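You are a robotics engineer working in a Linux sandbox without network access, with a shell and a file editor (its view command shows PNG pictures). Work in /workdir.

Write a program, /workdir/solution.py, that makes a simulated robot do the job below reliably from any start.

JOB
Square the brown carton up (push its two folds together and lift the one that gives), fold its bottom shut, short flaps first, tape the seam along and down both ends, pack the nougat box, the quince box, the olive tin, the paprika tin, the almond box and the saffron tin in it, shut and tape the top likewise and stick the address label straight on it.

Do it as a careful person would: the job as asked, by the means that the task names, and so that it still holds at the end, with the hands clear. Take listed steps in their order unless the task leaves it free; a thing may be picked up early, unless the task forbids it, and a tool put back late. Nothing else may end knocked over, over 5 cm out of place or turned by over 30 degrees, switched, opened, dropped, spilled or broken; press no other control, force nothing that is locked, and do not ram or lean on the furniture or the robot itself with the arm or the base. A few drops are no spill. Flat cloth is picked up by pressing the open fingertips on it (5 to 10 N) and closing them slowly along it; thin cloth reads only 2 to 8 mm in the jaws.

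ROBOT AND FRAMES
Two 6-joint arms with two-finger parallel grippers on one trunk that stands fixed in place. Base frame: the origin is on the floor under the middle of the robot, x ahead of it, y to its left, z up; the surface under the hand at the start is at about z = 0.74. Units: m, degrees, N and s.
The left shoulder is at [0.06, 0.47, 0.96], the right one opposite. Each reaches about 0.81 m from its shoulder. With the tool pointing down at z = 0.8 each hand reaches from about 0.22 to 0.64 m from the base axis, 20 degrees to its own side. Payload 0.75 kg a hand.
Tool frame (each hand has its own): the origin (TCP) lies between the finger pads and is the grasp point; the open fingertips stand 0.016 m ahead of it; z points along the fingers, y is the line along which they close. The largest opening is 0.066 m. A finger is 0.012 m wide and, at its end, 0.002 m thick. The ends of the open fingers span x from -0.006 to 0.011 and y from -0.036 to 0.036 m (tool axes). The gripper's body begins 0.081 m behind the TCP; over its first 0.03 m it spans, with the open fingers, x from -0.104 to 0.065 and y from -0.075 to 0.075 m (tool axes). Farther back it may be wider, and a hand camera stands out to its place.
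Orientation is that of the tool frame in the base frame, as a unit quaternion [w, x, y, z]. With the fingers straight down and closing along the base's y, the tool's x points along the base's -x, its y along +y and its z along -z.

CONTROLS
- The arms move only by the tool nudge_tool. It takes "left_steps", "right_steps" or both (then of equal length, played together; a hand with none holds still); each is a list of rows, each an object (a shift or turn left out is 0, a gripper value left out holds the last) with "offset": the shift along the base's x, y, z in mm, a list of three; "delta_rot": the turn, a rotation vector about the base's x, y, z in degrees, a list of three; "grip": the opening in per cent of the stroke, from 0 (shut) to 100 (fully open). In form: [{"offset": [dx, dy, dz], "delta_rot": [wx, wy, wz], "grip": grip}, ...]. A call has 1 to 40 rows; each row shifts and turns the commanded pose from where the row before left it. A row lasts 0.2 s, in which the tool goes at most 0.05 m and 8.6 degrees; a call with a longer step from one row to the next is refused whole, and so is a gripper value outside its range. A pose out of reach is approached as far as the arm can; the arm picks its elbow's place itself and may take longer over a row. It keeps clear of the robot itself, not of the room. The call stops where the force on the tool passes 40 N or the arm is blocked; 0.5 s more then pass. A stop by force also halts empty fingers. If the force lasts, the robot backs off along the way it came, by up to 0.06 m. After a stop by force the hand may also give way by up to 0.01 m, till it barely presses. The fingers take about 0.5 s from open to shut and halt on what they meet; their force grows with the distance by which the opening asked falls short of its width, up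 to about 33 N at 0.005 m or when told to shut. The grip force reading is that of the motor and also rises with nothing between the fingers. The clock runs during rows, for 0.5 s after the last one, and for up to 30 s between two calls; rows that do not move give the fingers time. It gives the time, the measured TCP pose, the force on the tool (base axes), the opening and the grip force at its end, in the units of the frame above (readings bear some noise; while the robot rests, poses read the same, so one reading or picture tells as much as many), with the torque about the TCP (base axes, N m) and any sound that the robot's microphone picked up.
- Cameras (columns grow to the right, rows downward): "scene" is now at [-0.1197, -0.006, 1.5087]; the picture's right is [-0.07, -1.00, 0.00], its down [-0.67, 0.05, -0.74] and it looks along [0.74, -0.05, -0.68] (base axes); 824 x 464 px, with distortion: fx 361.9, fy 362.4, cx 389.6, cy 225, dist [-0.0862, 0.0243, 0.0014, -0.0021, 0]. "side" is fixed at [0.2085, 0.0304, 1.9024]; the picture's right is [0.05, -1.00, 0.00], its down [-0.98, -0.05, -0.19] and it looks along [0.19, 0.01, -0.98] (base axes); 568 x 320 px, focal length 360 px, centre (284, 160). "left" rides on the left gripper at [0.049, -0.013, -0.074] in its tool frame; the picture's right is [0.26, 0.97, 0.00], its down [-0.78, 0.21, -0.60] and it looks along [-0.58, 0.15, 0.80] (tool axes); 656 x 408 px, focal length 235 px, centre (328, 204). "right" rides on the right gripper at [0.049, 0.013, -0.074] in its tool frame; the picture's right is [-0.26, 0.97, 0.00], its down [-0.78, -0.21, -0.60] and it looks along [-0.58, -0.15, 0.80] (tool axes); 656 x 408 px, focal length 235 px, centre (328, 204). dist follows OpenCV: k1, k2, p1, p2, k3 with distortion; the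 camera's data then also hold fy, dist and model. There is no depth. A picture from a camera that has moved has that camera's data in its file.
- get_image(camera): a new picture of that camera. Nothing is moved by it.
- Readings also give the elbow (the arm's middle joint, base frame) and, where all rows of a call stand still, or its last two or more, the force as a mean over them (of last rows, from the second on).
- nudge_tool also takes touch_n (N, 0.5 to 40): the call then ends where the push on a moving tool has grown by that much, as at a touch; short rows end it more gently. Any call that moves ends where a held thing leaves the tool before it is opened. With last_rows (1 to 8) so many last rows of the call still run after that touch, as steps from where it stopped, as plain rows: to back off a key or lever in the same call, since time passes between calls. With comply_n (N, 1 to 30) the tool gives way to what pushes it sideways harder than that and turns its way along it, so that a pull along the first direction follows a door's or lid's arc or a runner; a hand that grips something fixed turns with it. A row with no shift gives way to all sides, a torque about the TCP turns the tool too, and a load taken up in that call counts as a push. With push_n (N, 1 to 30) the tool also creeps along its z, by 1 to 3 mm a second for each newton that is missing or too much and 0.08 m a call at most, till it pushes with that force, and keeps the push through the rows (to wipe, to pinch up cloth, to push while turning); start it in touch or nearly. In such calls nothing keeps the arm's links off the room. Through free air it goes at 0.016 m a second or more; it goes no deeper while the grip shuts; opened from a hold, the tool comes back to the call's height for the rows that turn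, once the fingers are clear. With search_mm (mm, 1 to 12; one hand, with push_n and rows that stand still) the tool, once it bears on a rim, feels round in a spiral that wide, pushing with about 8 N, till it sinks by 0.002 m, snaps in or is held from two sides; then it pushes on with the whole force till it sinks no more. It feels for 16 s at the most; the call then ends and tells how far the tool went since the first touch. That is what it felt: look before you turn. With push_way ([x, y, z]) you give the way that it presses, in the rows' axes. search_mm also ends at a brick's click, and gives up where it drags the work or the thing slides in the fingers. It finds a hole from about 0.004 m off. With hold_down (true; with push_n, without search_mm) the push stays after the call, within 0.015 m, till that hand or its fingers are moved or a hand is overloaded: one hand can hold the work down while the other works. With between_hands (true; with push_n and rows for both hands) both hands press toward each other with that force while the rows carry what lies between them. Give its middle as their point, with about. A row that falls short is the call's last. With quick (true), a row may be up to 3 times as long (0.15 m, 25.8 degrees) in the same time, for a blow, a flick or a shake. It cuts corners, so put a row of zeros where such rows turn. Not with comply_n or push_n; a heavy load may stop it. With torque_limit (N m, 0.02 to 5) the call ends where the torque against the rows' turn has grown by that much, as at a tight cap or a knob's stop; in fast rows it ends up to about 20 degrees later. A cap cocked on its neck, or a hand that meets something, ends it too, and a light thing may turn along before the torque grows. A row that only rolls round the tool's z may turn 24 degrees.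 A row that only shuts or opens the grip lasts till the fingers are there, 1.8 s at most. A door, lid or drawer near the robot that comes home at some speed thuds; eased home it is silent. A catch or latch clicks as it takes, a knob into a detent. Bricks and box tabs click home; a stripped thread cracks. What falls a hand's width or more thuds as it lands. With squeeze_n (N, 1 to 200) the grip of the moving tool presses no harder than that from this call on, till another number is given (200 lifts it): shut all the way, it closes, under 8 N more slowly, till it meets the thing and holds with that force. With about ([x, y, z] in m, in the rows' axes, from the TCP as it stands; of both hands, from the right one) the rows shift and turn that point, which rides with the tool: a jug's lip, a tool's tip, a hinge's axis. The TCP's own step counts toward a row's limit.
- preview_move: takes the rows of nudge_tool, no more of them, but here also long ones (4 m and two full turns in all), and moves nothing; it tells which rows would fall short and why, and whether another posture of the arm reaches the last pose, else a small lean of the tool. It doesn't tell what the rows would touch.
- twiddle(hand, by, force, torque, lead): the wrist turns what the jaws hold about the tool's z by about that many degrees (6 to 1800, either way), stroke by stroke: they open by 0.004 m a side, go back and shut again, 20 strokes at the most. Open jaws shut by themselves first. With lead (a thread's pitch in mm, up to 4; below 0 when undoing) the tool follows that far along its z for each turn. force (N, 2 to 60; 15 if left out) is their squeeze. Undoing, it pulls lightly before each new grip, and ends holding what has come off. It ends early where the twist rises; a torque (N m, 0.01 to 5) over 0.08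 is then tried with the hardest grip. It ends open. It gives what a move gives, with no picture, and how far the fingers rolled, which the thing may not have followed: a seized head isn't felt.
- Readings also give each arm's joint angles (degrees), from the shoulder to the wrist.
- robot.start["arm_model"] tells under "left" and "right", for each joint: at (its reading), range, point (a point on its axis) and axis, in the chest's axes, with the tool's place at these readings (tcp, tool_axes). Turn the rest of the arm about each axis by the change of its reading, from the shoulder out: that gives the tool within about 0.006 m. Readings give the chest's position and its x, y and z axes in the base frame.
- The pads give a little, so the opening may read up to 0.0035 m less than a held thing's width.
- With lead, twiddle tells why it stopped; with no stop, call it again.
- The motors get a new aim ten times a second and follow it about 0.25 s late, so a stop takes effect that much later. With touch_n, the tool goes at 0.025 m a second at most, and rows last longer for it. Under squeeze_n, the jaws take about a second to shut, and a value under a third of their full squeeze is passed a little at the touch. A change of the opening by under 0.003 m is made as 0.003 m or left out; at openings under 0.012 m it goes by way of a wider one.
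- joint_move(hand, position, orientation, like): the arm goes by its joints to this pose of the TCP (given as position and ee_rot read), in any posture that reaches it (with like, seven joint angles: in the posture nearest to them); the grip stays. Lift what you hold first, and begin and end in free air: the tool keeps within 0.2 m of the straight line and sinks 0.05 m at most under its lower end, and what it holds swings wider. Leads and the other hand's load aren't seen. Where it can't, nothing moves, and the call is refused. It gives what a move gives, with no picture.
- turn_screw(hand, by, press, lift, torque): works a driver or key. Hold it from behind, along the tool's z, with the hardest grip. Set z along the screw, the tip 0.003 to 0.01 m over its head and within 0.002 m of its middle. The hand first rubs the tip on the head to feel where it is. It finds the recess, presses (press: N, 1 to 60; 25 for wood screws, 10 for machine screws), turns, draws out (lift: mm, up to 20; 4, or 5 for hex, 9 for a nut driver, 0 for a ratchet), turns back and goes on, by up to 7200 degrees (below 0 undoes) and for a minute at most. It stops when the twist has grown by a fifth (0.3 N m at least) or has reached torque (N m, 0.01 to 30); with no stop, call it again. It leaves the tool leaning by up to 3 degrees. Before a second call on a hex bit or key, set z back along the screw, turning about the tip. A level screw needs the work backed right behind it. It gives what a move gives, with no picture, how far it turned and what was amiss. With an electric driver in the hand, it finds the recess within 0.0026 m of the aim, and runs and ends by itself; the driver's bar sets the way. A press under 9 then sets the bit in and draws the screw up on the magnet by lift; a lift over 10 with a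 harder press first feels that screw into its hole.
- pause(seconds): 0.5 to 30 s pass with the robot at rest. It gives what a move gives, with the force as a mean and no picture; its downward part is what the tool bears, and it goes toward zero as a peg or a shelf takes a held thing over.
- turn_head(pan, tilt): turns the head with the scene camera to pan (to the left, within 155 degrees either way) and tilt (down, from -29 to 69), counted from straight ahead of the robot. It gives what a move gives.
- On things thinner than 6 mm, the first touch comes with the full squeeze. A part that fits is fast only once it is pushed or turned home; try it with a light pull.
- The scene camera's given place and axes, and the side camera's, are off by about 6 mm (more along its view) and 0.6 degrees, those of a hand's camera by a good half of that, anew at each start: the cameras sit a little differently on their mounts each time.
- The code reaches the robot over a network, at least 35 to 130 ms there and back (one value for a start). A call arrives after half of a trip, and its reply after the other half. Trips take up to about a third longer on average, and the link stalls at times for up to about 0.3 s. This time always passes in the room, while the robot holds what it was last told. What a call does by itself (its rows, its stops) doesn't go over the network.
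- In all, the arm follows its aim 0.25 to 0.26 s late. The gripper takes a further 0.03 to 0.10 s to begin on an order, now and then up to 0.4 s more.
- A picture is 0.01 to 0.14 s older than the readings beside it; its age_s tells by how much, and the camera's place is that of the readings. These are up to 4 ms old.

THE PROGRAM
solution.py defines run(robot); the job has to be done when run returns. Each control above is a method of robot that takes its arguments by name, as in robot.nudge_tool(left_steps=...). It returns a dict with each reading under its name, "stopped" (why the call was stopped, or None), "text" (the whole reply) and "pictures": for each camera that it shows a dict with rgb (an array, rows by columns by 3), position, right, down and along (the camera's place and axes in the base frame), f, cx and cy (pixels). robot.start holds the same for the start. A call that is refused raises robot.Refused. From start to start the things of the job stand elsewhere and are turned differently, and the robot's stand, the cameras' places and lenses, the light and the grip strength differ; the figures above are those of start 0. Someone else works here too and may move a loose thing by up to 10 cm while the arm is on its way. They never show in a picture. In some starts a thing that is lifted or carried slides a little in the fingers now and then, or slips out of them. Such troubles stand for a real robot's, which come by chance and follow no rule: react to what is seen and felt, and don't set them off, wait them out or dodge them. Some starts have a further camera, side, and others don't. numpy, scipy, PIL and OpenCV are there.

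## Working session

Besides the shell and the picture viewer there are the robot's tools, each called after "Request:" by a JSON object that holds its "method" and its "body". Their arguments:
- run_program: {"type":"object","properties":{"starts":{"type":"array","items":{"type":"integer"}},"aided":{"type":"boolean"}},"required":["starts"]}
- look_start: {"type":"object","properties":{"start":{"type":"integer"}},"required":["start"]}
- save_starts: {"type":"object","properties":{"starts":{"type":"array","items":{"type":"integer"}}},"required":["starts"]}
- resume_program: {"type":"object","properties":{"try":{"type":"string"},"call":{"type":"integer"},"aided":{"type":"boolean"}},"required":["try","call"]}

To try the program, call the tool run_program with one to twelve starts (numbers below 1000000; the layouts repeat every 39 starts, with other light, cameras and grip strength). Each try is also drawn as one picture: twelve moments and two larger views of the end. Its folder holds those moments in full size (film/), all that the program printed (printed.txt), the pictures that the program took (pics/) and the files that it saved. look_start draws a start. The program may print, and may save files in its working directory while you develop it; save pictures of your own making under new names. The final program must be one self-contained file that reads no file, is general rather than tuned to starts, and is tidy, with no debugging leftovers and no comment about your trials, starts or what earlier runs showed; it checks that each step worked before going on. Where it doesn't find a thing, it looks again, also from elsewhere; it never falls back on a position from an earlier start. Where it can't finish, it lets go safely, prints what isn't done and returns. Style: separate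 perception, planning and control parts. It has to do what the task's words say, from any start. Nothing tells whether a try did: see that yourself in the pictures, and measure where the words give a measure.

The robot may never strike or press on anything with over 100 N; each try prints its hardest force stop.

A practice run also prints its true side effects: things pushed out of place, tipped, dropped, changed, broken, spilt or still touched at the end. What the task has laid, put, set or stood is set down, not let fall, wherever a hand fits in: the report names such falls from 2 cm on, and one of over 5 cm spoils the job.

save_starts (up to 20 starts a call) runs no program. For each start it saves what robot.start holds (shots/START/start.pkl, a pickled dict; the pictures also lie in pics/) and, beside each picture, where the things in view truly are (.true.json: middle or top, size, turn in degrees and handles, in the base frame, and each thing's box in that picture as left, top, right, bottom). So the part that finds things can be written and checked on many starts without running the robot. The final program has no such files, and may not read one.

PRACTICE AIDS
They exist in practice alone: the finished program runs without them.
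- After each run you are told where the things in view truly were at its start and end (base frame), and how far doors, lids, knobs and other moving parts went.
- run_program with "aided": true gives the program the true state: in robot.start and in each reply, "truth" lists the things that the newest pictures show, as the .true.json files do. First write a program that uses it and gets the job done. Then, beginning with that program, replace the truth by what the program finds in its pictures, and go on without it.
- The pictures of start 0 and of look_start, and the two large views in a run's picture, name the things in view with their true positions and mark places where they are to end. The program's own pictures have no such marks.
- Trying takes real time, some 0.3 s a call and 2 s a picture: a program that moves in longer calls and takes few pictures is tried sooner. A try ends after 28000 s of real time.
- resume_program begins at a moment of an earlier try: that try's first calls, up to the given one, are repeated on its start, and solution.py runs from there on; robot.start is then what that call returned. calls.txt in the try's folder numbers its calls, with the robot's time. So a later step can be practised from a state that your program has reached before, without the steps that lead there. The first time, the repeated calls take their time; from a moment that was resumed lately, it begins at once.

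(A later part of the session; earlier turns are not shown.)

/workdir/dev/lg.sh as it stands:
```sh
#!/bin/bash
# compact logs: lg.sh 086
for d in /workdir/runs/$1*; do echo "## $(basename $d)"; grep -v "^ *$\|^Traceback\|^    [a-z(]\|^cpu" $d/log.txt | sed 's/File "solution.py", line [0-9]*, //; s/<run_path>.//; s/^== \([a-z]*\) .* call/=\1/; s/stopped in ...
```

```bash
cd /workdir && cat src/g_job.py
```

```text
# ======================================================================================
# Control: moving about, looking, and keeping track of the things
# ======================================================================================

SURE = 0.45
MOVED = 0.015
TAPE_SHOWS = 0.04


class Slipped(Failure):
    """A thing no longer sits in the hand as it should."""


class Worker:
    """The robot with its eyes, and what it knows of the room."""

    def __init__(self, robot):
        self.robot, self.body, self.eyes, self.room = robot, Body(robot), Eyes(robot.start), Room()
        self.arms = self.body.arms
        self.loads, self.taken = dict.fromkeys(HANDS), dict.fromkeys(HANDS)
        self.carton = self.gun = self.label = None
        self.goods = {}

    def balls(self, hand):
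        arm = self.arms[hand]
        return arm_balls(hand, arm.q + arm.zero, arm.opening, self.loads[hand])

    def gap_at(self, hand, but=(), opening=None):
        """A function that tells how much room a list of postures of this arm has."""
        other, opening = self.balls(OTHER[hand]), self.arms[hand].opening if opening is None else opening

        def gap(postures):
            balls = np.concatenate([arm_balls(hand, q, opening, self.loads[hand]) for q in postures])
            return min(self.room.gaps(balls, but).min(), 1 if OTHER[hand] in but else between(balls, other).min())
        return gap

    def go_to(self, hand, q, opening=None, **options):
        """Takes an arm round everything to this posture."""
        arm = self.arms[hand]
        gap_at = self.gap_at(hand, opening=max(arm.opening, opening or 0))
        for _ in range(3):
            way = route(hand, arm.wanted + arm.zero, q, gap_at)
            if self.carrying(self.body.travel({hand: way}, grip=None if opening is None else {hand: opening}, **options)):
                return
        raise Failure(f"the {hand} arm is held up on its way")

    def park(self, *hands):
        for hand in hands:
            self.go_to(hand, PARK[hand])

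    def approach(self, hand, strokes, opening=None, flips=(False,), but=()):
        """Takes the hand to the start of the best of these strokes; returns which that is."""
        gap_at = self.gap_at(hand, ("carton", "table", *but), opening)
        margin, index, q = best_stroke(hand, strokes, gap_at, self.arms[hand].q, flips)
        if margin < -25:
            raise Failure(f"the {hand} hand has no room to work")
        self.go_to(hand, q, opening)
        return index

    def line_up(self, plan, see, openings, flips=None, but=()):
        """Takes the hands to where their strokes begin, and looks whether the thing is still in its place.

        plan() gives the strokes that each hand may choose from; see() tells how far the thing has moved.
        """
        for _ in range(4):
            ways = plan()
            chosen = {h: self.approach(h, strokes, openings[h], (flips or {}).get(h, (False,)), (*ways, *but))
                      for h, strokes in ways.items()}
            if see() < MOVED:
                return {h: strokes[chosen[h]] for h, strokes in plan().items()}
        raise Failure("the thing does not stay in its place")

    def follow(self, strokes, first=0, last=None, **options):
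        """Goes through some stops of each hand's stroke; False if the hands were held up."""
        stops = {h: stroke[first:last] for h, stroke in strokes.items()}
        return self.carrying(self.body.move({h: [pose for pose, _ in s] for h, s in stops.items()},
                                            {h: [push for _, push in s] for h, s in stops.items()}, **options))

    def carrying(self, outcome):
        """Passes the outcome of a move on, unless a hand has lost its load in it."""
        for hand, arm in self.arms.items():
            if self.loads[hand] is not None and (arm.opening < 0.012 or not outcome and self.body.grip(hand, 0) < 0.012):
                self.loads[hand] = self.taken[hand] = None
                raise Slipped(f"the {hand} hand has lost what it held")
        return outcome

    def work(self, strokes, first=0, last=None, step=0.008, **options):
        """Likewise, in touch with something."""
        return self.follow(strokes, first, last, step=step, free=False, **options)

    def back_off(self, hand, *offsets):
        """The hand stops pressing and goes through these offsets from where it is."""
        return self.follow({hand: [stop(self.arms[hand].goal + offset) for offset in (0 * Z, *offsets)]}, step=0.015)

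    def grasp(self, strokes, force, load=None):
        """Shuts the hand on a thing, at stop 2 of its stroke."""
        (hand, stroke), = strokes.items()
        self.body.grip(hand, 0, squeeze_n=force)
        self.loads[hand], self.taken[hand] = load, stroke

    def release(self, hand, opening):
        self.loads[hand] = self.taken[hand] = None
        self.body.grip(hand, opening)

    def let_go(self):
        """Puts back what the hands hold, and takes them out of the way."""
        for hand in reversed(HANDS):
            with contextlib.suppress(Failure, self.robot.Refused):
                self.back_off(hand, Z * 0.04)
            with contextlib.suppress(Failure, self.robot.Refused):
                if self.taken[hand]:
                    strokes = {hand: self.taken[hand][::-1]}
                    self.approach(hand, [strokes[hand]], flips=(False, True), but=self.room.things)
                    self.work(strokes, 1, -2)
                    self.release(hand, self.arms[hand].opening + 0.014)
                    self.follow(strokes, -2)
                self.park(hand)

    def hold(self, seconds):
        self.body.take(self.robot.pause(seconds=seconds))

    def look(self, name="scene", hiding=HANDS):
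        picture = self.robot.get_image(camera=name)["pictures"][name]
        read = {h: arm.q for h, arm in self.arms.items()}
        return self.eyes.view(name, picture, read, np.concatenate([self.balls(h) for h in hiding]))

    def look_closely(self, hand, points, height=0.2, offsets=(0.05, 0.12), aside=0):
        """A picture of these points by the hand's camera."""
        postures = viewpoints(hand, self.eyes.mounts[hand], np.atleast_2d(points), (height, height + 0.05), offsets,
                              self.gap_at(hand), aside)
        if not postures:
            raise Failure(f"the {hand} camera finds no place to look from")
        self.go_to(hand, min(postures, key=lambda q: norm(q - self.arms[hand].q)), rest=1)
        return self.look(hand)

    def idle_hand(self):
        return min(HANDS, key=lambda h: norm(self.arms[h].push) + bool(self.taken[h]))

    def seek(self, name, find, view, hand, middle):
        """What find makes of the view or, if that is not sure, of what the hand sees from above."""
        thing, score = find(view)
        for height in (0.33, 0.24):
            if score < SURE:
                thing, score = max((thing, score), find(self.look_closely(hand, middle, height)), key=lambda item: item[1])
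        if score < SURE / 2:
            raise Failure(f"the {name} is not to be seen")
        return thing

    def note_carton(self, carton):
        self.carton, self.room.things["carton"] = carton, carton.parts()

    def note_gun(self, gun):
        self.gun, self.room.things["gun"] = gun, whole_gun(gun)

    def note_feeder(self, parts):
        self.label, self.room.things["feeder"] = parts[0], parts

    def note_goods(self, name, box):
        self.goods[name], self.room.things[name] = box, [box]

    def see_carton(self, flaps=None, radius=0.02):
        """Looks at the carton; returns how far it is from where it was expected."""
        expected, view = self.carton, self.look()
        carton, backing = find_carton(expected, view, radius, flaps)
        if backing < SURE:
            carton, backing = max((carton, backing), find_carton(expected, view, 0.13, flaps), key=lambda item: item[1])
        if backing < SURE / 2:
            carton = self.seek("carton", lambda v: find_carton(expected, v, 0.13, flaps), self.look(), self.idle_hand(), expected.middle)
        self.note_carton(carton)
        return norm(carton.middle - expected.middle) + 0.002 * abs(carton.yaw - expected.yaw)

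    def see_lying_carton(self):
        self.note_carton(find_lying_carton(self.carton, self.look())[0])

    def see_gun(self):
        expected = self.gun @ GUN_CENTRE
        gun, score = find_gun(self.look(), expected, 0.13)
        if norm(gun @ GUN_CENTRE - expected) < 0.025 or score < SURE:
            return 0
        self.note_gun(gun)
        self.see_gun_closely()
        return norm(gun @ GUN_CENTRE - expected)

    def see_gun_closely(self):
        for _ in range(3):
            middle, view = self.gun @ GUN_CENTRE, self.look_closely("right", self.gun @ GUN_BALLS[:, :3], 0.22)
            gun, backing = gun_close_up(self.gun, view)
            if backing > SURE:
                return self.note_gun(gun)
            self.park("right")
            self.note_gun(self.seek("tape gun", lambda v: find_gun(v, middle, 0.2), self.look(), "right", middle))

    def see_goods(self, name):
        expected = self.goods[name]
        others = [box for other, box in self.goods.items() if other != name]
        box, score = box_close_up(expected, self.look("left"), others)
        if score < SURE:
            box, score = find_goods(name, self.look(), expected.pose.p, 0.15, expected.pose.p[2] - expected.half[2])
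        self.note_goods(name, box)
        return norm(box.pose.p - expected.pose.p) + 0.0005 * abs(wrap(yaw_of(box.pose) - yaw_of(expected.pose), 180))

    def see_feeder_closely(self):
        middle = self.label.pose.p
        view = self.look_closely("right", middle, 0.2)
        self.note_feeder(self.seek("label feeder", lambda v: find_feeder([v], middle, 0.13), view, "right", middle))

    def see_feeder(self):
        parts, backing = feeder_close_up(self.label, self.look("right"))
        if backing < SURE:
            self.see_feeder_closely()
            return MOVED
        self.note_feeder(parts)
        return 0

    def see_gun_in_hand(self, on_lid=False):
        """Notes how the gun sits in the jaws now; raises Slipped if it cannot be worked with like that."""
        arm = self.arms["right"]
        gun, score = find_held_gun(arm.pose @ self.grip.inverse(), self.grip.p, self.look(hiding=("left",)), self.carton.parts())
        if score > 0.5:
            gap = gun.p[2] - self.carton.top[2] - ROLLER
            self.grip = (gun - Z * min(gap, 0.004) * on_lid).inverse() @ arm.pose
        if self.grip.p[2] > GUN_GRIP.p[2] + 0.014 or self.grip.gap(GUN_GRIP)[1] > 16:
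            raise Slipped("the tape gun has slid in the hand")


# ======================================================================================
# Control: the steps of the job
# ======================================================================================

def one_way(strokes):
    return {hand: [stroke] for hand, stroke in strokes.items()}


def both(opening):
    return dict.fromkeys(HANDS, opening)


class Job(Worker):
    """Each step checks its own result, and raises Failure if it cannot be had."""

    def survey(self):
        """Finds the things, and from the flat carton the errors of cameras and joints."""
        self.room.things["unknown"] = [block((0, -1, 0), (1, 1, 0.82))]
        self.park(*HANDS)
        self.body.take(self.robot.turn_head(pan=0, tilt=52))
        view = self.look()
        for _ in range(3):
            carton = self.seek("flat carton", find_flat_carton, view, "left", vec(0.42, 0.05, TABLE))
            views = [view] + [v for hand in HANDS for v in self.look_around(hand, carton.middle)] + [self.look()]
            view = views[-1]
            if norm(find_flat_carton(view)[0].middle - carton.middle) < 0.004:
                break
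        carton, _ = self.eyes.calibrate(carton, views)
        turned = by_its_creases(carton, views)
        self.note_carton(carton if turned is carton else self.eyes.calibrate(turned, views)[0])
        for hand in HANDS:
            self.arms[hand].zero = self.eyes.zero(hand)
        self.find_the_rest(self.look())
        del self.room.things["unknown"]
        self.see_gun_closely()
        self.gun_home, self.grip = self.gun, GUN_GRIP
        self.park(*HANDS)

    def look_around(self, hand, target):
        postures = viewpoints(hand, self.eyes.mounts[hand], target[None], (0.26, 0.34), (0.08, 0.2), self.gap_at(hand))
        views = []
        for q in shortest_tour(self.arms[hand].q, self.eyes.telling_postures(hand, postures[::len(postures) // 60 or 1], 8)):
            self.go_to(hand, q, rest=1)
            views.append(self.look(hand))
        self.park(hand)
        return views

    def find_the_rest(self, view):
        leaflet, score = find_leaflet(view)
        if score > 0.6:
            self.room.things["leaflet"] = leaflet
        board = self.room.things["board"] = self.seek("board", find_board, view, "left", vec(0.48, 0.38, TABLE))
        middle = board[0].pose.p
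        for name in GOODS:
            self.note_goods(name, self.seek(name, lambda v: find_goods(name, v, middle, 0.17, TABLE + BOARD[2]), view, "left", middle))
        middle = vec(0.43, -0.28, TABLE)
        self.note_gun(self.seek("tape gun", lambda v: find_gun(v, middle, 0.22), view, "right", middle))
        middle = vec(0.48, -0.45, TABLE)
        self.note_feeder(self.seek("label feeder", lambda v: find_feeder([v], middle, 0.18), view, "right", middle))

    def lay_ready(self):
        """Drags the flat carton to where both its folds can be pushed."""
        for _ in range(7):
            self.note_carton(self.carton.moved((*self.carton.numbers[:2], wrap(self.carton.yaw + 90) - 90)))
            goal = squaring_place(self.room, self.carton)
            if goal is self.carton:
                return

            def next_place():
                return part_way(self.carton, goal, 50 / max(abs(goal.yaw - self.carton.yaw), 50))

            strokes = self.line_up(lambda: one_way(dragging(self.carton, next_place())), self.see_carton, both(0))
            self.follow(strokes, 1, 2)
            self.work(strokes, 2, -2)
            self.follow(strokes, -2)
            self.note_carton(next_place())
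            self.see_carton(radius=0.06)

    def square_up(self):
        for _ in range(5):
            if self.carton.corner < 25:
                self.lay_ready()
                self.pop_open()
            else:
                self.take_folds()
            self.overbend(12)
            self.see_lying_carton()
            if self.carton.corner > 85:
                return
        raise Failure("the carton does not stay square")

    def pop_open(self):
        strokes = self.line_up(lambda: one_way(popping(self.carton)), self.see_carton, both(0.066))
        self.follow(strokes, 1, 2)
        self.body.settle(*HANDS)
        self.follow(strokes, 2, 3)
        self.work(strokes, 3, 5, step=0.005)
< truncated lines 325-392 >
...     self.work(strokes, 2, -1, step=0.015)
            self.body.grip("left", 0.03)
            self.follow(strokes, -1)
            self.note_carton(goal)
            self.park("left")
            self.see_carton(radius=0.04)

    def shut_bottom(self):
        self.fold_short_flaps()
        self.shut_long_flaps()

    def fold_long_flaps(self, last):
        strokes = self.line_up(lambda: {h: closing(self.carton, h, last) for h in HANDS}, self.see_carton, both(0))
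        self.follow(strokes, 1, 3)
        self.body.settle(*HANDS)
        self.work(strokes, 3)

    def raise_long_flaps(self):
        for _ in range(3):
            self.fold_long_flaps(RAISED)
            self.note_carton(self.carton.with_flaps({LEFT: -10, RIGHT: -10}))
            self.park(*HANDS)
            self.see_carton(dict.fromkeys((LEFT, RIGHT), (-90, 30)), 0.04)
            if min(self.carton.flaps[[LEFT, RIGHT]]) > -35:
                return

    def shut_long_flaps(self):
        """Leaves the left hand holding both down."""
        for _ in range(4):
            self.shift_to_station()
            self.fold_long_flaps(90)
            self.note_carton(self.carton.with_flaps(dict.fromkeys(range(4), 90)))
            self.span_long_flaps()
            self.back_off("right", Z * 0.05 - self.carton.w * 0.04, Z * 0.08 - self.carton.w * 0.1)
            self.see_carton()
            miss = self.arms["left"].pose.p - spanning(self.carton)[-1][0].p
            if abs(miss @ self.carton.w) < 0.012 and miss[2] < 0.006:
                return
            self.let_flaps_back()
            self.park(*HANDS)
            self.see_carton(dict.fromkeys((LEFT, RIGHT), (0, 90)), 0.04)
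        raise Failure("the long flaps do not shut")

    def let_flaps_back(self):
        left, rest = self.arms["left"].goal, sprung_back(self.carton)
        self.follow({"left": [stop(left + flap_arc(self.carton, a) + Z * 0.02 * (a < rest)) for a in (70, rest + 10, rest - 15)]},
                    step=0.012)
        self.note_carton(self.carton.with_flaps({LEFT: rest + 5}))

    def span_long_flaps(self):
        """The left hand takes both flaps over."""
        self.let_flaps_back()
        strokes = self.line_up(lambda: {"left": [spanning(self.carton)]}, lambda: self.see_carton({LEFT: (-20, 90)}),
                               {"left": 0.066}, but=("right",))
        self.follow(strokes, 1, 2)
        self.body.settle("left")
        self.work(strokes, 2)
        self.note_carton(self.carton.with_flaps({LEFT: 90}))

    def take_gun(self):
        strokes = self.line_up(lambda: {"right": [fetching_gun(self.gun, GUN_GRIP)]}, self.see_gun, {"right": 0.036},
                               {"right": (False, True)}, ("gun",))
        self.follow(strokes, 1, 2)
        self.body.settle("right")
        self.follow(strokes, 2, 3, step=0.012)
        self.body.settle("right")
        self.grasp(strokes, 200, GUN_LOAD)
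        self.grip = GUN_GRIP - X * GUN_SAG
        del self.room.things["gun"]
        self.work(strokes, 3, step=0.02)

    def put_gun_down(self):
        """Lays the gun in its place, if it is still in the hand, and looks where it lies."""
        arm = self.arms["right"]
        with contextlib.suppress(Slipped):
            if self.loads["right"] is not None:
                strokes = {"right": fetching_gun(self.gun_home, self.grip + X * GUN_SAG)[::-1]}
                self.approach("right", [strokes["right"]], flips=(False, True))
                self.follow(strokes, 1, 2)
                self.body.settle("right")
                self.work(strokes, 2, 4, step=0.006)
        gun = arm.pose @ self.grip.inverse()
        self.note_gun(lying_gun((*(gun @ GUN_CENTRE)[:2], yaw_of(gun))))
        self.release("right", 0.036)
        self.follow({"right": [stop(arm.goal - arm.goal.R[:, 2] * back + Z * up) for back, up in ((0.035, 0), (0.06, 0.03))]})
        self.see_gun_closely()

    def put_gun_back(self):
        for _ in range(4):
            self.put_gun_down()
            if norm(self.gun @ GUN_CENTRE - self.gun_home @ GUN_CENTRE) < 0.03 and self.gun.gap(self.gun_home)[1] < 18:
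                return self.park("right")
            with contextlib.suppress(Slipped):
                self.take_gun()
        raise Failure("the tape gun does not come back to its place")

    def roll(self, leg, lead=0, step=0.008):
        holding = self.arms["left"].pose.p
        self.work({"right": taping(self.carton, self.grip, leg, lead=lead)}, step=step)
        if norm(self.arms["left"].pose.p - holding) > 0.012:
            raise Slipped("the carton has given way under the tape gun")

    def steer(self, leg):
        """Puts the roller where this leg ends, however the gun has moved in the jaws."""
        for _ in range(3):
            self.see_gun_in_hand()
            end = taping(self.carton, self.grip, leg)[-1:]
            if norm((end[0][0] @ self.grip.inverse()).p - (self.arms["right"].pose @ self.grip.inverse()).p) < 0.006:
                return
            self.work({"right": end})

    def press_on(self, legs, way, force=3.6):
        """Leads the roller into an end of the carton, so that the wrist feels it all along; returns how far it is led."""
        arm, lead = self.arms["right"], 0.009
        free, lever = arm.twist, cross((arm.pose @ self.grip.inverse()).p - arm.pose.p, way) @ arm.pose.R[:, 2]
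        for leg in legs:
            for _ in range(4):
                self.roll(leg, lead)
                lack = force - (free - arm.twist) / lever
                if -2.5 < lack < 0.8 or lack > 0 and lead > 0.018:
                    break
                lead += np.clip(lack / 350, -0.004, 0.005)
        return lead

    def ready_gun(self):
        """Brings the gun over the far end, with a new grip if it slides on the way."""
        for _ in range(5):
            try:
                self.take_gun()
                self.approach("right", [taping(self.carton, self.grip, *TAPING)], but=("left",))
                self.body.settle("right")
                return self.steer("over the far end")
            except Slipped:
                self.put_gun_down()
        raise Failure("the tape gun does not stay in the hand")

    def lay_tape(self):
        """One strip, without lifting the roller."""
        self.roll("behind the far end", step=0.015)
        self.steer("behind the far end")
        self.roll("up the far end", self.press_on(["onto the far end"], -self.carton.u))
        self.roll("to the left hand")
        self.see_gun_in_hand(True)
        self.pin()
        for leg in ("past the middle", "to the near edge"):
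            self.roll(leg)
            self.see_gun_in_hand(True)
        self.roll("round the near edge")
        self.steer("round the near edge")
        self.press_on([("near end", depth) for depth in NEAR_DEPTHS], self.carton.u)
        self.roll("off", step=0.015)

    def tape(self):
        for _ in range(4):
            self.ready_gun()
            try:
                self.lay_tape()
            except Slipped:
                with contextlib.suppress(Slipped):
                    self.lift_gun_off()
            self.back_off("left", self.carton.w * 0.04 + Z * 0.04)
            self.park("left")
            self.put_gun_back()
            self.see_carton(radius=0.04)
            if self.is_taped():
                return
            self.see_carton(dict.fromkeys((LEFT, RIGHT), (10, 90)), 0.04)
            self.shut_long_flaps()
        raise Failure("the tape does not take")

    def lift_gun_off(self):
        roller = (self.arms["right"].pose @ self.grip.inverse()).p - self.carton.top
        out = self.carton.u * np.sign(roller @ self.carton.u) * 0.012 * (roller[2] < 0)
        self.back_off("right", out, out + Z * (0.06 - roller[2]))

    def is_taped(self):
        c, view = self.carton, self.look()
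        if min(tape_on_lid(c, view), tape_on_end(c, view, NEAR)) < TAPE_SHOWS:
            return False
        view = self.look_closely("left", c.top + c.u * 0.109 - Z * 0.025, 0.08, (0.02, 0.05), c.u * 0.14 + c.w * 0.07)
        self.park("left")
        return tape_on_end(c, view, FAR) > TAPE_SHOWS

    def pin(self):
        """The left hand makes way for the tape gun."""
        left = self.arms["left"].goal
        self.follow({"left": [stop(left), stop(left + Z * 0.015 + self.carton.w * 0.03), pinning(self.carton)[0]]})
        self.body.grip("left", 0.012)
        self.see_carton()
        self.work({"left": pinning(self.carton)}, 1)

    def turn_over(self):
        goal = packing_station(self.room, self.carton)
        strokes = self.line_up(lambda: one_way(turning_over(self.carton, goal)), self.see_carton,
                               {"left": 0.066, "right": 0}, {"left": (True,)})
        self.follow(strokes, 1, 2)
        self.body.settle(*HANDS)
        self.work(strokes, 2, 4, step=0.004)
        self.work(strokes, 4, -3, step=0.012, turn=5)
        self.follow(strokes, -3)
        self.note_carton(Carton(*goal.numbers[:3], 180 - self.carton.corner, UPRIGHT))
        self.park(*HANDS)
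        self.see_carton(dict.fromkeys(range(4), (-24, 24)), 0.04)

    def splay(self):
        strokes = self.line_up(lambda: {h: [splaying(self.carton, h)] for h in HANDS}, self.see_carton, both(0.03))
        self.follow(strokes, 1, 2)
        self.body.settle(*HANDS)
        self.work(strokes, 2, 11)
        self.body.insist(*HANDS)
        self.hold(4)
        self.work(strokes, 11, -1, step=0.012)
        self.follow(strokes, -1)
        self.note_carton(self.carton.with_flaps({LEFT: -73, RIGHT: -73}))
        self.park(*HANDS)
        self.see_carton({LEFT: (-110, 20), RIGHT: (-110, 20)})

    def take_goods(self, name):
        width = 2 * self.goods[name].half[1]
        strokes = self.line_up(lambda: {"left": picking(name, self.goods[name])}, lambda: self.see_goods(name),
                               {"left": min(width + 0.018, 0.066)}, but=(name,))
        self.follow(strokes, 1, 2)
        self.body.settle("left")
        self.follow(strokes, 2, 3, step=0.012)
        self.grasp(strokes, 10, goods_load(name, self.goods[name].half))
        del self.room.things[name]
        self.follow(strokes, 3, step=0.02)

    def stow(self, name):
        half, arm = self.goods[name].half, self.arms["left"]
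        for _ in range(3):
            strokes = self.line_up(lambda: {"left": [stowing(name, half, self.carton)]}, self.see_carton, {"left": None})
            self.body.settle("left")
            self.follow(strokes, 1, 2, step=0.02)
            self.work(strokes, 2, 4, step=0.01)
            if norm(arm.pose.p - strokes["left"][3][0].p) < 0.012 or arm.pose.p[2] < self.carton.top[2] - 0.025:
                self.release("left", 2 * half[1] + 0.008)
                self.follow(strokes, 4, step=0.02)
                del self.goods[name]
                return
            self.follow(strokes, 5, step=0.02)
        raise Failure(f"the {name} does not go in")

    def find_dropped(self, name):
        """It may have come to lie on any face."""
        under = self.arms["left"].pose.p
        self.back_off("left", Z * 0.03)
        self.park("left")
        view, (long, wide, high) = self.look(), GOODS[name][0]
        found = [find_goods(name, view, under, 0.2, TABLE + foot, (max(a, b), min(a, b), c))
                 for foot in (0, BOARD[2]) for a, b, c in ((long, wide, high), (long, high, wide), (wide, high, long))]
        box, score = max(found, key=lambda item: item[1])
        if score < SURE:
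            raise Failure(f"the {name} is lost")
        self.note_goods(name, box)

    def pack(self, name):
        for _ in range(4):
            try:
                self.take_goods(name)
                return self.stow(name)
            except Slipped:
                self.find_dropped(name)
        raise Failure(f"the {name} does not stay in the hand")

    def pack_all(self):
        self.splay()
        for name in GOODS:
            self.pack(name)
        self.park("left")

    def shut_top(self):
        self.fold_short_flaps()
        self.raise_long_flaps()
        self.shut_long_flaps()

    def take_label(self):
        """Returns how the label lies in the hand: which side is up, and how far it is turned."""
        self.see_feeder_closely()
        for _ in range(4):
            strokes = self.line_up(lambda: {"right": peeling(self.label)}, self.see_feeder, {"right": 0.03},
                                   {"right": (False, True)}, ("feeder",))
            self.follow(strokes, 1, 2)
            self.body.settle("right")
            self.follow(strokes, 2, 3, step=0.01)
            self.body.settle("right")
            tool = self.arms["right"].pose
            self.grasp(strokes, 200)
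            self.work(strokes, 3, 4, step=0.006)
            self.follow(strokes, 4, step=0.015)
            self.park("right")
            if not is_white(self.look(), self.label.pose @ (X * 0.02)):
                return np.sign(tool.R[2, 1]), atan2d(tool.R[1, 2], tool.R[0, 2]) - yaw_of(self.label.pose)
            self.release("right", 0.03)
        raise Failure("the label does not come off")

    def stick_label(self):
        side, skew = self.take_label()
        strokes = self.line_up(lambda: {"right": laying(self.carton, side, skew)}, self.see_carton, {"right": None},
                               {"right": (False, True)})
        self.follow(strokes, 1, 2)
        self.body.settle("right")
        self.work(strokes, 2, 6, step=0.005)
        self.approach("left", [dabbing(self.carton, 0.02)], 0.02, but=("right",))
        self.work({"left": dabbing(self.carton, 0.02)}, 1, 4, step=0.005)
        self.release("right", 0.008)
        self.work(strokes, 6, 7, step=0.005)
        self.follow(strokes, 7)
        self.work({"left": dabbing(self.carton, 0.02)}, 4)
        for along in (-0.03, -0.018, 0.008, 0.03):
            self.work({"left": dabbing(self.carton, along)}, 1)
        self.back_off("left", Z * 0.03)
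        self.park(*HANDS)
        if not is_white(self.look(), self.carton.top + self.carton.w * LABEL_ASIDE + self.carton.u * 0.01):
            raise Failure("the label is not on the lid")

    def steps(self):
        return [("finding the things", self.survey), ("squaring the carton up", self.square_up),
                ("standing it bottom up", self.stand_up), ("folding the bottom shut", self.shut_bottom),
                ("taping the bottom", self.tape), ("turning the carton over", self.turn_over),
                ("packing the goods", self.pack_all), ("folding the top shut", self.shut_top),
                ("taping the top", self.tape), ("sticking the label on", self.stick_label)]


def run(robot):
    job = Job(robot)
    steps = job.steps()
    try:
        while steps:
            steps[0][1]()
            del steps[0]
    except (Failure, robot.Refused) as failure:
        job.let_go()
        print(f"Stopped because {failure}. Not done: {', '.join(name for name, _ in steps)}.")
```

```bash
cd /workdir && sed -n 322,396p src/g_job.py; cat dev/harness.py
```

```text
        self.body.settle(*HANDS)
        self.follow(strokes, 2, 3)
        self.work(strokes, 3, 5, step=0.005)
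        span = norm(self.arms["left"].pose.p - self.arms["right"].pose.p)
        for i in range(5, len(strokes["left"])):
            self.work(strokes, i, i + 1, step=0.005)
            if norm(self.arms["left"].pose.p - self.arms["right"].pose.p) < span - 0.008:
                break
        self.work(squeezing(self.carton, [(35, 0.003, 6), (45, 0.003, 5)]), turn=3)

    def take_folds(self):
        def plan():
            strokes = squeezing(self.carton, [(self.carton.corner, lead, 0) for lead in (-0.025, 0.002)])
            return {hand: [led_in(stroke, Z * 0.05)] for hand, stroke in strokes.items()}

        self.work(self.line_up(plan, self.see_carton, both(0.066)), 1)

    def overbend(self, seconds):
        """Holds the carton well past square, so that it springs back to square."""
        start = max(55, self.carton.corner)
        self.work(squeezing(self.carton, [(a, 0.002, 3) for a in np.linspace(start, 138, 9)]), step=0.012, turn=4)
        self.hold(seconds)
        back = squeezing(self.carton, [(a, 0.003, 0) for a in np.linspace(125, start + 10, 6)] + [(start, 0, 0), (start, -0.02, 0)])
        self.work(back, step=0.012, turn=4)
        self.body.move({hand: self.arms[hand].goal + Z * 0.1 for hand in HANDS})
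        self.note_carton(Carton(*(self.carton.middle - self.carton.u * 0.02 * cosd(self.carton.corner))[:2], self.carton.yaw, 90, LYING))
        self.park(*HANDS)

    def stand_up(self):
        """Stands the carton with its bottom up."""
        goal = standing_place(self.room, self.carton)
        strokes = self.line_up(lambda: {"right": standing_up(self.carton, goal)}, self.see_carton, {"right": 0.04})
        self.follow(strokes, 1, 2, step=0.015)
        self.work(strokes, 2, 3, step=0.005, grip={"right": 0}, rest=2)
        self.work(strokes, 3, -1, step=0.03)
        self.body.grip("right", 0.03)
        self.follow(strokes, -1)
        self.note_carton(goal)
        self.park("right")
        self.see_carton(radius=0.04)

    def fold_short_flaps(self):
        opening = 0.03 if self.carton.stance == ON_FLAPS else 0
        for _ in range(3):
            strokes = self.line_up(lambda: {h: [overfolding(self.carton, h, short_side(self.carton, h))] for h in HANDS},
                                   self.see_carton, both(opening))
            self.follow(strokes, 1, 2)
            self.body.settle(*HANDS)
            self.work(strokes, 2, 9, step=0.006)
            self.body.insist(*HANDS)
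            self.hold(15)
            self.work(strokes, 9, -1, step=0.01)
            self.follow(strokes, -1)
            self.note_carton(self.carton.with_flaps({FAR: 80, NEAR: 80}))
            self.park(*HANDS)
            self.see_carton({FAR: (-20, 100), NEAR: (-20, 100)})
            if min(self.carton.flaps[[FAR, NEAR]]) > 81:
                return
        raise Failure("the short flaps do not stay folded")

    def shift_to_station(self):
        """Slides the carton to where the tape gun reaches all of it."""
        for _ in range(4):
            self.note_carton(self.carton.facing(33))
            goal = taping_station(self.room, self.carton)
            if goal is self.carton or max(self.carton.flaps[[LEFT, RIGHT]]) > 60:
                return
            strokes = self.line_up(lambda: {"left": shifting(self.carton, goal)}, self.see_carton, {"left": 0.03})
            self.follow(strokes, 1, 2)
            self.body.grip("left", 0, squeeze_n=200)
            self.work(strokes, 2, -1, step=0.015)
            self.body.grip("left", 0.03)
            self.follow(strokes, -1)
            self.note_carton(goal)
            self.park("left")


# ---------------------------------------------------------------- development harness
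import builtins, pickle, time, glob, copy, traceback, sys, os
np.set_printoptions(precision=1, suppress=True, linewidth=200)
def log(*a):
    with open('log.txt','a') as f: builtins.print(*a,file=f)
def mm(v): return (np.asarray(v)*1000).round().astype(int).tolist()
def _panels(th,fl):
    e=vec(cosd(th),0,sind(th)); n=vec(-sind(th),0,cosd(th)); A=vec(-.105,0,.0035); B=vec(.105,0,.0035)
    W={'front':((A+B)/2-Z*.002,Z,.049),'back':((A+B)/2+e*.14+Z*.002,-Z,.049),'left':(A+e*.07+n*.002,-n,.045),'right':(B+e*.07-n*.002,n,.045)}; o={}
    for k,(c,inw,h) in W.items():
        o['brown carton' if k=='front' else f'brown carton {k} wall']=c
        for s,nm in ((-1,'bottom'),(1,'top')):
            nm=f'brown carton {k} {nm} flap'; a=fl.get(nm,0); o[nm]=c+s*Y*h+.035*(s*Y*cosd(a)+inw*sind(a))
    return o
_TH=[0]
def true_carton(T,like,off=0*Z):
    fl={n:t['now'] for n,t in T.items() if 'flap' in n}
    ths=[t['now'] if 'back' not in n else 180-t['now'] for n,t in T.items() if n.endswith('wall')]; th=_TH[0]=ths[0] if ths else _TH[0] or (180-like.corner if like.stance==UPRIGHT else like.corner); P=_panels(th,fl)
    ns=[n for n in P if n in T]
    if len(ns)<3: return None
    A=np.array([P[n] for n in ns]); B=np.array([T[n]['centre'] for n in ns]); R=Rotation.align_vectors(B-B.mean(0),A-A.mean(0))[0].as_matrix(); K=Pose(B.mean(0)-R@A.mean(0),R)
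    m=K@(vec(0,0,.0035)+.07*vec(cosd(th),0,sind(th)))+off; yaw=atan2d(R[1,0],R[0,0])
    if abs(R[2,1])<.7: c=Carton(*m[:2],like.yaw+wrap(yaw-like.yaw),th,LYING,like.flaps*0); c.odd=abs(R[2,2])<.99; return c
    up=R[2,1]>0; end='top' if up else 'bottom'; order=('right','front','left','back') if up else ('right','back','left','front')
    c=Carton(*m[:2],yaw,180-th if up else th,UPRIGHT if up else ON_FLAPS,[fl.get(f'brown carton {k} {end} flap',np.nan) for k in order]).facing(like.yaw)
    c.seen=~np.isnan(c.flaps); c.flaps=np.where(c.seen,c.flaps,like.flaps); c.odd=abs(R[2,1])<.995 or abs(m[2]-c.middle[2])>.004; return c
def true_gun(t,off=0*Z):
    from scipy.optimize import least_squares
    c=np.array(t['centre'])+off; d=np.array(t['handles'][0])+off-c; way=unit(d*(1,1,0)); p=atan2d(d[2],norm(d[:2]))+10.7
    nose,up=-way*cosd(p)-Z*sind(p),Z*cosd(p)-way*sind(p); R0=np.column_stack([nose,up,cross(nose,up)]) if t['tilt']>45 else rot_z(t['yaw'])
    def f(w):
        R=from_rotvec(w)@R0; return np.r_[(R@vec(-.093,-.0175,0)-d)/.0006,(np.degrees(np.arccos(np.clip(R[2,2],-1,1)))-t['tilt'])/.3,wrap(atan2d(R[1,0],R[0,0])-t['yaw'])/.3]
    R=from_rotvec(least_squares(f,np.zeros(3)+.01).x)@R0; return Pose(c-R@GUN_CENTRE,R)
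def gs(g,c): d=g.p-c.top; return 'al %d sd %d up %d p %.0f roll %.0f yaw %.0f'%(*mm([-d@c.u,d@c.w,d[2]]),atan2d(-g.R[2,0],g.R[2,1]),np.degrees(np.arcsin(g.R[2,2])),np.degrees(np.arcsin(-g.R[:,2]@c.u)))
def grip_error(g,tool): e=(tool@GUN_GRIP.inverse()).inverse()@g; return 'shift %s turn %s'%(mm(e@GUN_GRIP.p-GUN_GRIP.p),to_rotvec(e.R).round())
def cs(c): return '%s %s y%.0f c%.1f %s'%(c.stance[:2],mm(c.middle[:2]),c.yaw,c.corner,c.flaps.round().astype(int).tolist() if c.stance!=LYING else '')+(' ODD' if getattr(c,'odd',0) else '')
def _flat(o):
    if isinstance(o,(Pose,Box,Carton,Arm,Room,Eyes)): return ('@',type(o).__name__,_flat(o.__dict__))
    if isinstance(o,dict): return {k:_flat(v) for k,v in o.items()}
    if isinstance(o,list): return [_flat(v) for v in o]
    return copy.deepcopy(o)
def _unflat(o):
    if isinstance(o,tuple) and o and isinstance(o[0],str) and o[0]=='@': x=object.__new__(globals()[o[1]]); x.__dict__.update(_unflat(o[2])); return x
    if isinstance(o,dict): return {k:_unflat(v) for k,v in o.items()}
    if isinstance(o,list): return [_unflat(v) for v in o]
    return o
class Spy:
    def __init__(s,robot): s.r=robot; s.start=robot.start; s.Refused=robot.Refused; s.T={}; s.n=0; s.t=robot.start.get('time_s',0)
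    def __getattr__(s,name):
        def call(**k):
            r=getattr(s.r,name)(**k); s.n+=1; s.t=r.get('time_s',s.t); s.last=r
            if name=='get_image': s.T={t['name']:t for t in r.get('truth') or []}
            odd=[k[:60] for k in r if 'reach' in k]
            if r.get('stopped') or odd or r.get('sound'): log('  !%d t%d'%(s.n,s.t),sys._getframe(1).f_code.co_name,(r.get('stopped') or '')[:75],*odd,r.get('sound') or '',r.get('left_ft_force'),r.get('right_ft_force'))
            return r
        return call
class DevJob(Job):
    def __init__(s,robot):
        if 'left_position' not in robot.start: robot.start=robot.pause(seconds=.5)
        spy=Spy(robot); s.V=[]; s.snaps={}; s.off=0*Z; s.done=0
        if RESUME:
            C=[(_unflat(pickle.load(open(f'/workdir/runs/{r}/snaps.pkl','rb'))[n]),n) for r,n in (RESUME if isinstance(RESUME,list) else [RESUME])]; s.robot=spy; s.body=Body(spy)
            snap,spy.n=min(C,key=lambda c:abs(c[0].get('t',0)-spy.t)*.1*('t' in c[0])+sum(norm(c[0]['arms'][h].q-s.body.arms[h].q) for h in HANDS)); s.taken=dict.fromkeys(HANDS); s.__dict__.update(snap)
            s.body.arms=s.arms; s.body.left,s.body.right=s.arms['left'],s.arms['right']; s.body.take(robot.start)
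        else: Job.__init__(s,spy)
    def snap(s,name):
        s.t=s.robot.t
        s.snaps[s.robot.n]=_flat({k:v for k,v in s.__dict__.items() if k not in('robot','body','V','W','snaps')}); log('== %s call %d t%d'%(name,s.robot.n,s.robot.t))
    def look(s,name='scene',hiding=HANDS):
        v=Job.look(s,name,hiding); s.seen=s.robot.T; s.W=getattr(s,'W',[])[-3:]+[v]
        s.V.append(dict(name=name,n=s.robot.n,by=[sys._getframe(i).f_code.co_name for i in range(1,5)],pic=dict(v.picture,rgb=cv2.imencode('.png',v.picture['rgb'])[1]),T=s.robot.T,off=s.off,
            **_flat(dict(pose=v.pose,balls=np.concatenate([s.balls(h) for h in hiding]),tools={h:a.pose for h,a in s.arms.items()},carton=s.carton,gun=s.gun,label=s.label,goods=s.goods,grip=getattr(s,'grip',None)))))
        return v
    def say(s,*hs): log('  t%d'%s.robot.t,sys._getframe(2).f_code.co_name,*[f"{h[0]}:{mm(s.arms[h].pose.p)} sh{mm(s.arms[h].shortfall)} F{s.arms[h].force.round().astype(int).tolist()} w{s.arms[h].opening*1000:.1f}" for h in hs])
    def work(s,strokes,*a,**k):
        ok=Job.work(s,strokes,*a,**k)
        if VERBOSE>3: s.look(); c=true_carton(s.seen,s.carton,s.off); log('  now',s.robot.n,c and cs(c))
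        if VERBOSE>2: s.say(*strokes)
        return ok
    def hold(s,t):
        Job.hold(s,t)
        if VERBOSE>1: s.say(*HANDS); s.look(); c=true_carton(s.seen,s.carton,s.off); log('  held',c and cs(c))
    def find_the_rest(s,view):
        t=[t for t in (true_carton(v['T'],s.carton) for v in s.V[-8:]) if t]; t=t and t[-1]
        if t: s.off=(s.carton.middle-t.middle)*(1,1,0); log('flat',cs(s.carton),'true',cs(t),'zero',s.eyes.zero('left'),s.eyes.zero('right'))
        Job.find_the_rest(s,view)
    def judge(s,old,what):
        t=true_carton(s.seen,s.carton.with_flaps(dict(enumerate(old.flaps))),s.off) if s.seen else None; c=s.carton
        if t is None: log('  %s %d ?'%(what,s.robot.n),cs(c)); return None
        bad=norm(t.middle-c.middle)>.005 or abs(t.yaw-c.yaw)>3 or abs(t.corner-c.corner)>3.5 or np.abs(t.flaps-c.flaps).max()>12
        if bad or VERBOSE or t.odd or norm(t.middle-old.middle)>.012: log('  %s %d'%(what,s.robot.n),cs(t),*(['!!VISION',cs(c)] if bad else ['d',mm((c.middle-t.middle)[:2]),'%.1f %.1f'%(c.yaw-t.yaw,c.corner-t.corner)]))
        if bad and TRUTH: s.note_carton(t); return norm(t.middle-old.middle)
    def see_carton(s,*a,**k):
        old=s.carton; t0=time.process_time()
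        try: r=Job.see_carton(s,*a,**k)
        except Failure:
            if not (TRUTH and s.seen): raise
            log('  !!LOST'); r=0
        s.V[-1]['args']=(a,k); r2=s.judge(old,sys._getframe(1).f_code.co_name)
        return r if r2 is None else r2
    def see_gun_in_hand(s,*a):
        try: Job.see_gun_in_hand(s,*a)
        finally:
            t=s.seen.get('green tape gun'); arm=s.arms['right']; g=arm.pose@s.grip.inverse(); t=t and true_gun(t,s.off)
            if VERBOSE>1 or t and norm(t.p-g.p)>.008 or sys.exc_info()[0]: log('   gun %d'%s.robot.n,gs(g,s.carton),'| true',t and gs(t,s.carton),t and grip_error(t,arm.pose),'w%.1f'%(arm.opening*1000),sys.exc_info()[1] or '')
    def roll(s,leg,lead=0,**k):
        Job.roll(s,leg,lead,**k)
        if VERBOSE>1 and lead: log('   ',leg,'lead %.1f t6 %.2f'%(lead*1000,s.arms['right'].twist),gs(s.arms['right'].pose@s.grip.inverse(),s.carton))
        if VERBOSE>2 and lead:
            s.look(); t=s.seen.get('green tape gun'); c=true_carton(s.seen,s.carton,s.off); log('      true',t and gs(true_gun(t,s.off),c or s.carton),c and cs(c))
    def press_on(s,*a):
        if VERBOSE>1: log('    free t6 %.2f'%s.arms['right'].twist)
        return Job.press_on(s,*a)
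    def is_taped(s):
        n=len(s.V); r=Job.is_taped(s); c=s.carton; W=s.W[-(len(s.V)-n):]
        log('  taped',r,'lid %.2f near %.2f'%(tape_on_lid(c,W[0]),tape_on_end(c,W[0],NEAR)),'far %.2f'%tape_on_end(c,W[1],FAR) if len(W)>1 else ''); return r
    def see_lying_carton(s): old=s.carton; Job.see_lying_carton(s); s.judge(old,'lying')
    def check(s,name,centre,yaw,period):
        t=getattr(s,'seen',{}).get(name)
        if not t: return None
        d=centre-t['centre']-s.off; a=wrap(yaw-t['yaw'],period); bad=norm(d[:2])>.007 or abs(a)>6
        if bad or VERBOSE and s.done: log('  %s %d'%(name,s.robot.n),'!!VISION' if bad else '',mm(d),round(a),'tilt',t['tilt'])
        return (np.array(t['centre'])+s.off,yaw-a) if bad and TRUTH else None
    def note_gun(s,g):
        if sys._getframe(1).f_code.co_name!='put_gun_down':
            t=s.check('green tape gun',g@GUN_CENTRE,yaw_of(g),360)
            if t: g=lying_gun((*t[0][:2],t[1]))
        Job.note_gun(s,g)
    def note_feeder(s,p):
        t=s.check('address label',p[0].pose.p,yaw_of(p[0].pose)-90,180); Job.note_feeder(s,feeder_parts((*t[0][:2],t[1]+90)) if t else p)
    def note_goods(s,n,b):
        t=s.check(n,b.pose.p,yaw_of(b.pose),180); Job.note_goods(s,n,Box(Pose(t[0],rot_z(t[1])),b.half) if t else b)
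def run(robot):
    job=DevJob(robot); t0=time.process_time()
    try:
        steps=job.steps()
        while job.done<min(len(steps),UNTIL):
            job.snap(steps[job.done][0]); steps[job.done][1](); job.done+=1
        job.snap('end')
    except Exception: log(traceback.format_exc(limit=-4).replace('^','').replace('~','')); job.let_go()
    finally:
        log('cpu %d'%(time.process_time()-t0)); pickle.dump(job.V,open('views.pkl','wb')); pickle.dump(job.snaps,open('snaps.pkl','wb'))
```

```bash
cd /workdir && dev/lg.sh 090 150 | head -150
```

```text
## 090_start78
=finding 0 t0 
flat ly [423, 27] y-74 c1.8  true ly [426, 25] y-74 c2.0  zero [ 0.2  0.4 -0.5 -1.5  2.1  3.3] [ 1.1  0.   0.  -2.3  0.3 -1.8]
  olive tin 42 !!VISION [1, 0, 0] 9 tilt 0
  almond box 42 !!VISION [3, -1, 0] 8 tilt 0
  saffron tin 42 !!VISION [1, -1, 0] 10 tilt 0
  address label 42 !!VISION [16, -11, 1] 71 tilt 0
=squaring 46 t98 
  lay_ready 53 ly [417, 35] y-95 c2.0  d [0, -1] -0.0 0.5
=standing 82 t169 =folding 91 t190 
  fold_short_flaps 106 on [382, 5] y-36 c84.6 [80, 0, 1, 0] !!VISION on [430, -13] y-89 c85.1 [56, 2, 35, -1]
  line_up 109 on [388, 4] y-24 c63.7 [1, 0, 1, 0] !!VISION on [406, -12] y-24 c84.9 [55, 2, 35, -1]
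  line_up 113 on [388, 4] y-24 c63.7 [1, 0, 1, 0] !!VISION on [383, -4] y-9 c84.9 [55, 1, 35, -2]
  line_up 121 on [388, 4] y-24 c63.7 [1, 0, 1, 0] !!VISION on [388, -3] y-24 c85.0 [54, 1, 35, -2]
  line_up 124 on [388, 4] y-24 c63.7 [1, 0, 1, 0] !!VISION on [414, -2] y-14 c84.6 [54, 1, 35, -2]
  in run
  in shut_bottom
  in fold_short_flaps
                           self.see_carton, both(opening))
  in line_up
Failure: the thing does not stay in its place

## 090_start79
=finding 0 t0 
flat ly [442, -13] y-118 c1.9  true ly [439, -15] y-118 c2.0  zero [-1.6 -0.6  0.7  3.2  0.  -1.1] [-0.8 -0.1 -0.3  2.8 -0.3 -2.8]
  olive tin 41 !!VISION [1, 2, 0] 6 tilt 0
  paprika tin 41 !!VISION [0, 1, 0] 11 tilt 0
  almond box 41 !!VISION [5, 3, 0] 13 tilt 0
  saffron tin 41 !!VISION [0, 1, 0] 12 tilt 0
=squaring 45 t98 
  lying 74 ? ly [429, 7] y-101 c89.5 
=standing 74 t164 =folding 83 t186 
  <lambda> 115 on [345, -58] y33 c88.5 [90, 45, 90, 90] !!VISION on [336, -54] y26 c89.5 [90, 38, 90, 90]
=taping 124 t281 
  taped True lid 0.19 near 0.07 far 0.31
=turning 181 t377 
  !184 t390 send  left hand out of reach, approached as far as the arm can  [0.7, -2.0, 1.7] [1.4, 0.1, -0.7]
  !185 t390 send  left hand out of reach, approached as far as the arm can  [0.9, -0.4, 1.8] [0.1, 0.3, -0.2]
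  !186 t391 send  left hand out of reach, approached as far as the arm can  [1.3, -1.2, 1.8] [1.1, 0.5, -0.8]
  in turn_over
                           {"left": 0.066, "right": 0}, {"left": (True,)})
  in line_up
  in approach
  in go_to
Failure: the left arm is held up on its way

## 090_start80
=finding 0 t0 
flat ly [408, -54] y-89 c1.8  true ly [414, -55] y-89 c2.0  zero [-0.9  0.1 -0.   1.5  3.4 -2.4] [ 0.5 -0.4  0.6 -1.3  0.9 -0.8]
  paprika tin 43 !!VISION [2, 0, 0] 11 tilt 0
  almond box 43 !!VISION [2, 0, 0] 10 tilt 0
  saffron tin 43 !!VISION [2, 1, 0] -46 tilt 0
=squaring 47 t111 
  lay_ready 54 ly [455, -2] y-90 c2.0  d [-2, 0] -0.3 -0.2
  lying 115 ? ly [465, 2] y-91 c2.3 
  lay_ready 122 ly [465, 2] y-91 c2.0  d [-1, 0] -0.2 0.6
  lay_ready 129 ly [466, 2] y-91 c2.0  d [-1, 0] -0.2 0.6
  lay_ready 136 ly [465, 3] y-91 c2.0  d [-1, 0] -0.3 0.5
  lay_ready 143 ly [465, 4] y-91 c2.0  d [-2, 0] -0.2 0.4
  lay_ready 150 ly [464, 4] y-90 c2.0  d [-2, 0] -0.5 0.5
  lay_ready 157 ly [463, 5] y-90 c2.0  d [-2, 0] -0.6 0.5
  lay_ready 164 ly [463, 6] y-90 c2.0  d [-2, 0] -0.5 0.5
  lying 182 ? ly [466, 18] y-90 c2.2 
  lay_ready 224 ly [471, 16] y-91 c2.0  d [-2, 0] -0.3 1.0
  lay_ready 231 ly [472, 15] y-92 c2.0  d [-3, 0] -0.4 1.1
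  lying 252 ly [463, 17] y-92 c91.8  !!VISION ly [462, 12] y-92 c96.2 
=standing 252 t456 
  line_up 254 ly [463, 17] y-92 c91.8  !!VISION ly [462, 12] y-92 c95.7 
  stand_up 261 on [393, 5] y-91 c89.3 [0, 0, 1, 0] !!VISION on [391, 7] y-95 c94.3 [1, 0, 2, 0]
=folding 261 t477 
  line_up 264 on [393, 6] y-90 c89.3 [0, 0, 1, 0] !!VISION on [391, 6] y-94 c92.7 [1, 0, 3, 0]
  <lambda> 309 on [351, -54] y34 c89.7 [90, 45, 90, 90] !!VISION on [339, -46] y31 c89.4 [90, 42, 90, 90]
  <lambda> 311 on [351, -54] y34 c89.7 [90, 45, 90, 90] !!VISION on [331, -45] y43 c89.5 [90, 46, 90, 90]
  <lambda> 313 on [352, -56] y34 c89.6 [90, 45, 90, 90] !!VISION on [346, -52] y28 c89.7 [90, 46, 90, 89]
  <lambda> 315 on [352, -56] y34 c89.6 [90, 45, 90, 90] !!VISION on [333, -49] y44 c89.8 [90, 46, 90, 89]
  in shut_bottom
  in shut_long_flaps
  in span_long_flaps
                           {"left": 0.066}, but=("right",))
  in line_up
Failure: the thing does not stay in its place

## 090_start81
=finding 0 t0 
flat ly [323, -80] y-118 c1.9  true ly [314, -80] y-119 c2.0  zero [-1.  -0.3  0.   2.2 -1.6 -2.3] [ 0.2  0.1 -0.3 -0.4 -2.2  1.6]
  olive tin 41 !!VISION [1, 1, 0] 9 tilt 0
  paprika tin 41 !!VISION [-3, -1, 0] 13 tilt 0
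  almond box 41 !!VISION [-2, -2, 0] 8 tilt 0
  saffron tin 41 !!VISION [-4, -2, 0] 13 tilt 0
=squaring 45 t101 =standing 74 t167 =folding 83 t187 
  <lambda> 118 on [344, -56] y32 c88.0 [90, 44, 90, 89] !!VISION on [340, -53] y31 c89.1 [90, 42, 90, 90]
=taping 124 t282 
  taped False lid 0.30 near 0.05 far 0.00
  tape 194 on [344, -53] y32 c87.7 [90, 89, 90, 90] !!VISION on [341, -53] y31 c89.6 [90, 66, 90, 81]
  line_up 197 on [344, -53] y31 c87.7 [90, 90, 90, 90] !!VISION on [341, -53] y31 c89.9 [90, 66, 90, 81]
  <lambda> 205 on [343, -53] y31 c87.7 [90, 90, 90, 90] !!VISION on [341, -52] y31 c89.9 [90, 38, 90, 89]
  taped True lid 0.31 near 0.05 far 0.36
=turning 274 t520 
  !277 t533 send  left hand out of reach, approached as far as the arm can  [0.5, -0.5, 1.4] [-0.7, -0.5, -0.2]
  !278 t534 send  left hand out of reach, approached as far as the arm can  [0.1, -0.9, 1.5] [-0.2, -0.5, 0.1]
  !279 t534 send  left hand out of reach, approached as far as the arm can  [1.0, 0.2, 0.7] [0.5, 0.1, 0.0]
  in turn_over
                           {"left": 0.066, "right": 0}, {"left": (True,)})
  in line_up
  in approach
  in go_to
Failure: the left arm is held up on its way

## 090_start82
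=finding 0 t0 
flat ly [465, -113] y-86 c1.9  true ly [461, -113] y-86 c2.0  zero [ 1.   0.5 -0.7 -2.5 -0.5 -0.9] [ 0.4  0.  -0.1 -1.4 -1.  -0.1]
  saffron tin 42 !!VISION [0, 2, 0] 9 tilt 0
=squaring 46 t97 
  in square_up
  in lay_ready
  in line_up
  in approach
Failure: the left hand has no room to work

## 090_start83
=finding 0 t0 
flat ly [421, -53] y-107 c2.1  true ly [420, -51] y-106 c2.0  zero [-0.  -0.2 -0.1  1.2 -0.4 -1.2] [-2.3 -0.2 -0.4  4.3  2.9  2.3]
  paprika tin 43 !!VISION [5, -1, 0] -9 tilt 0
  saffron tin 43 !!VISION [5, -1, 0] -9 tilt 0
  address label 43 !!VISION [-7, 1, 1] -2 tilt 0
=squaring 47 t108 
  lying 83 ly [363, -38] y-99 c91.8  d [-2, 3] -0.6 -1.6
=standing 83 t183 
  !86 t192 send  right hand out of reach, approached as far as the arm can  [1.4, 0.3, -0.2] [0.5, -1.9, 1.6]
=folding 92 t204 
  fold_short_flaps 107 on [385, 9] y-90 c90.9 [84, 2, 84, 0] !!VISION on [385, 9] y-91 c91.0 [84, 2, 98, -1]
  line_up 109 on [385, 9] y90 c90.9 [84, 0, 84, 1] !!VISION on [384, 9] y89 c90.9 [99, -1, 84, 2]
  line_up 119 on [358, -60] y34 c90.6 [84, -1, 84, 1] !!VISION on [354, -60] y33 c91.8 [98, -1, 82, 2]
=taping 134 t302 
  taped True lid 0.26 near 0.15 far 0.44
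=turning 196 t408 
  !203 t429 send  left hand out of reach, approached as far as the arm can  [-0.4, 1.4, 2.4] [-4.5, -1.3, 2.3]
  !204 t430 send  left hand out of reach, approached as far as the arm can  [-0.3, 1.0, 1.9] [2.5, 0.1, -1.5]
=packing 212 t458 
  nougat box 236 !!VISION [11, 3, -10] -1 tilt 0
  nougat box 238 !!VISION [4, -6, -10] 0 tilt 0
=folding 331 t665 
  fold_short_flaps 346 ? up [366, -22] y32 c91.5 [85, -69, 81, -73]
  raise_long_flaps 355 ? up [351, -4] y33 c90.9 [84, 32, 80, -12]
  in shut_long_flaps
  in shift_to_station
  in line_up
  in approach
Failure: the left hand has no room to work
```

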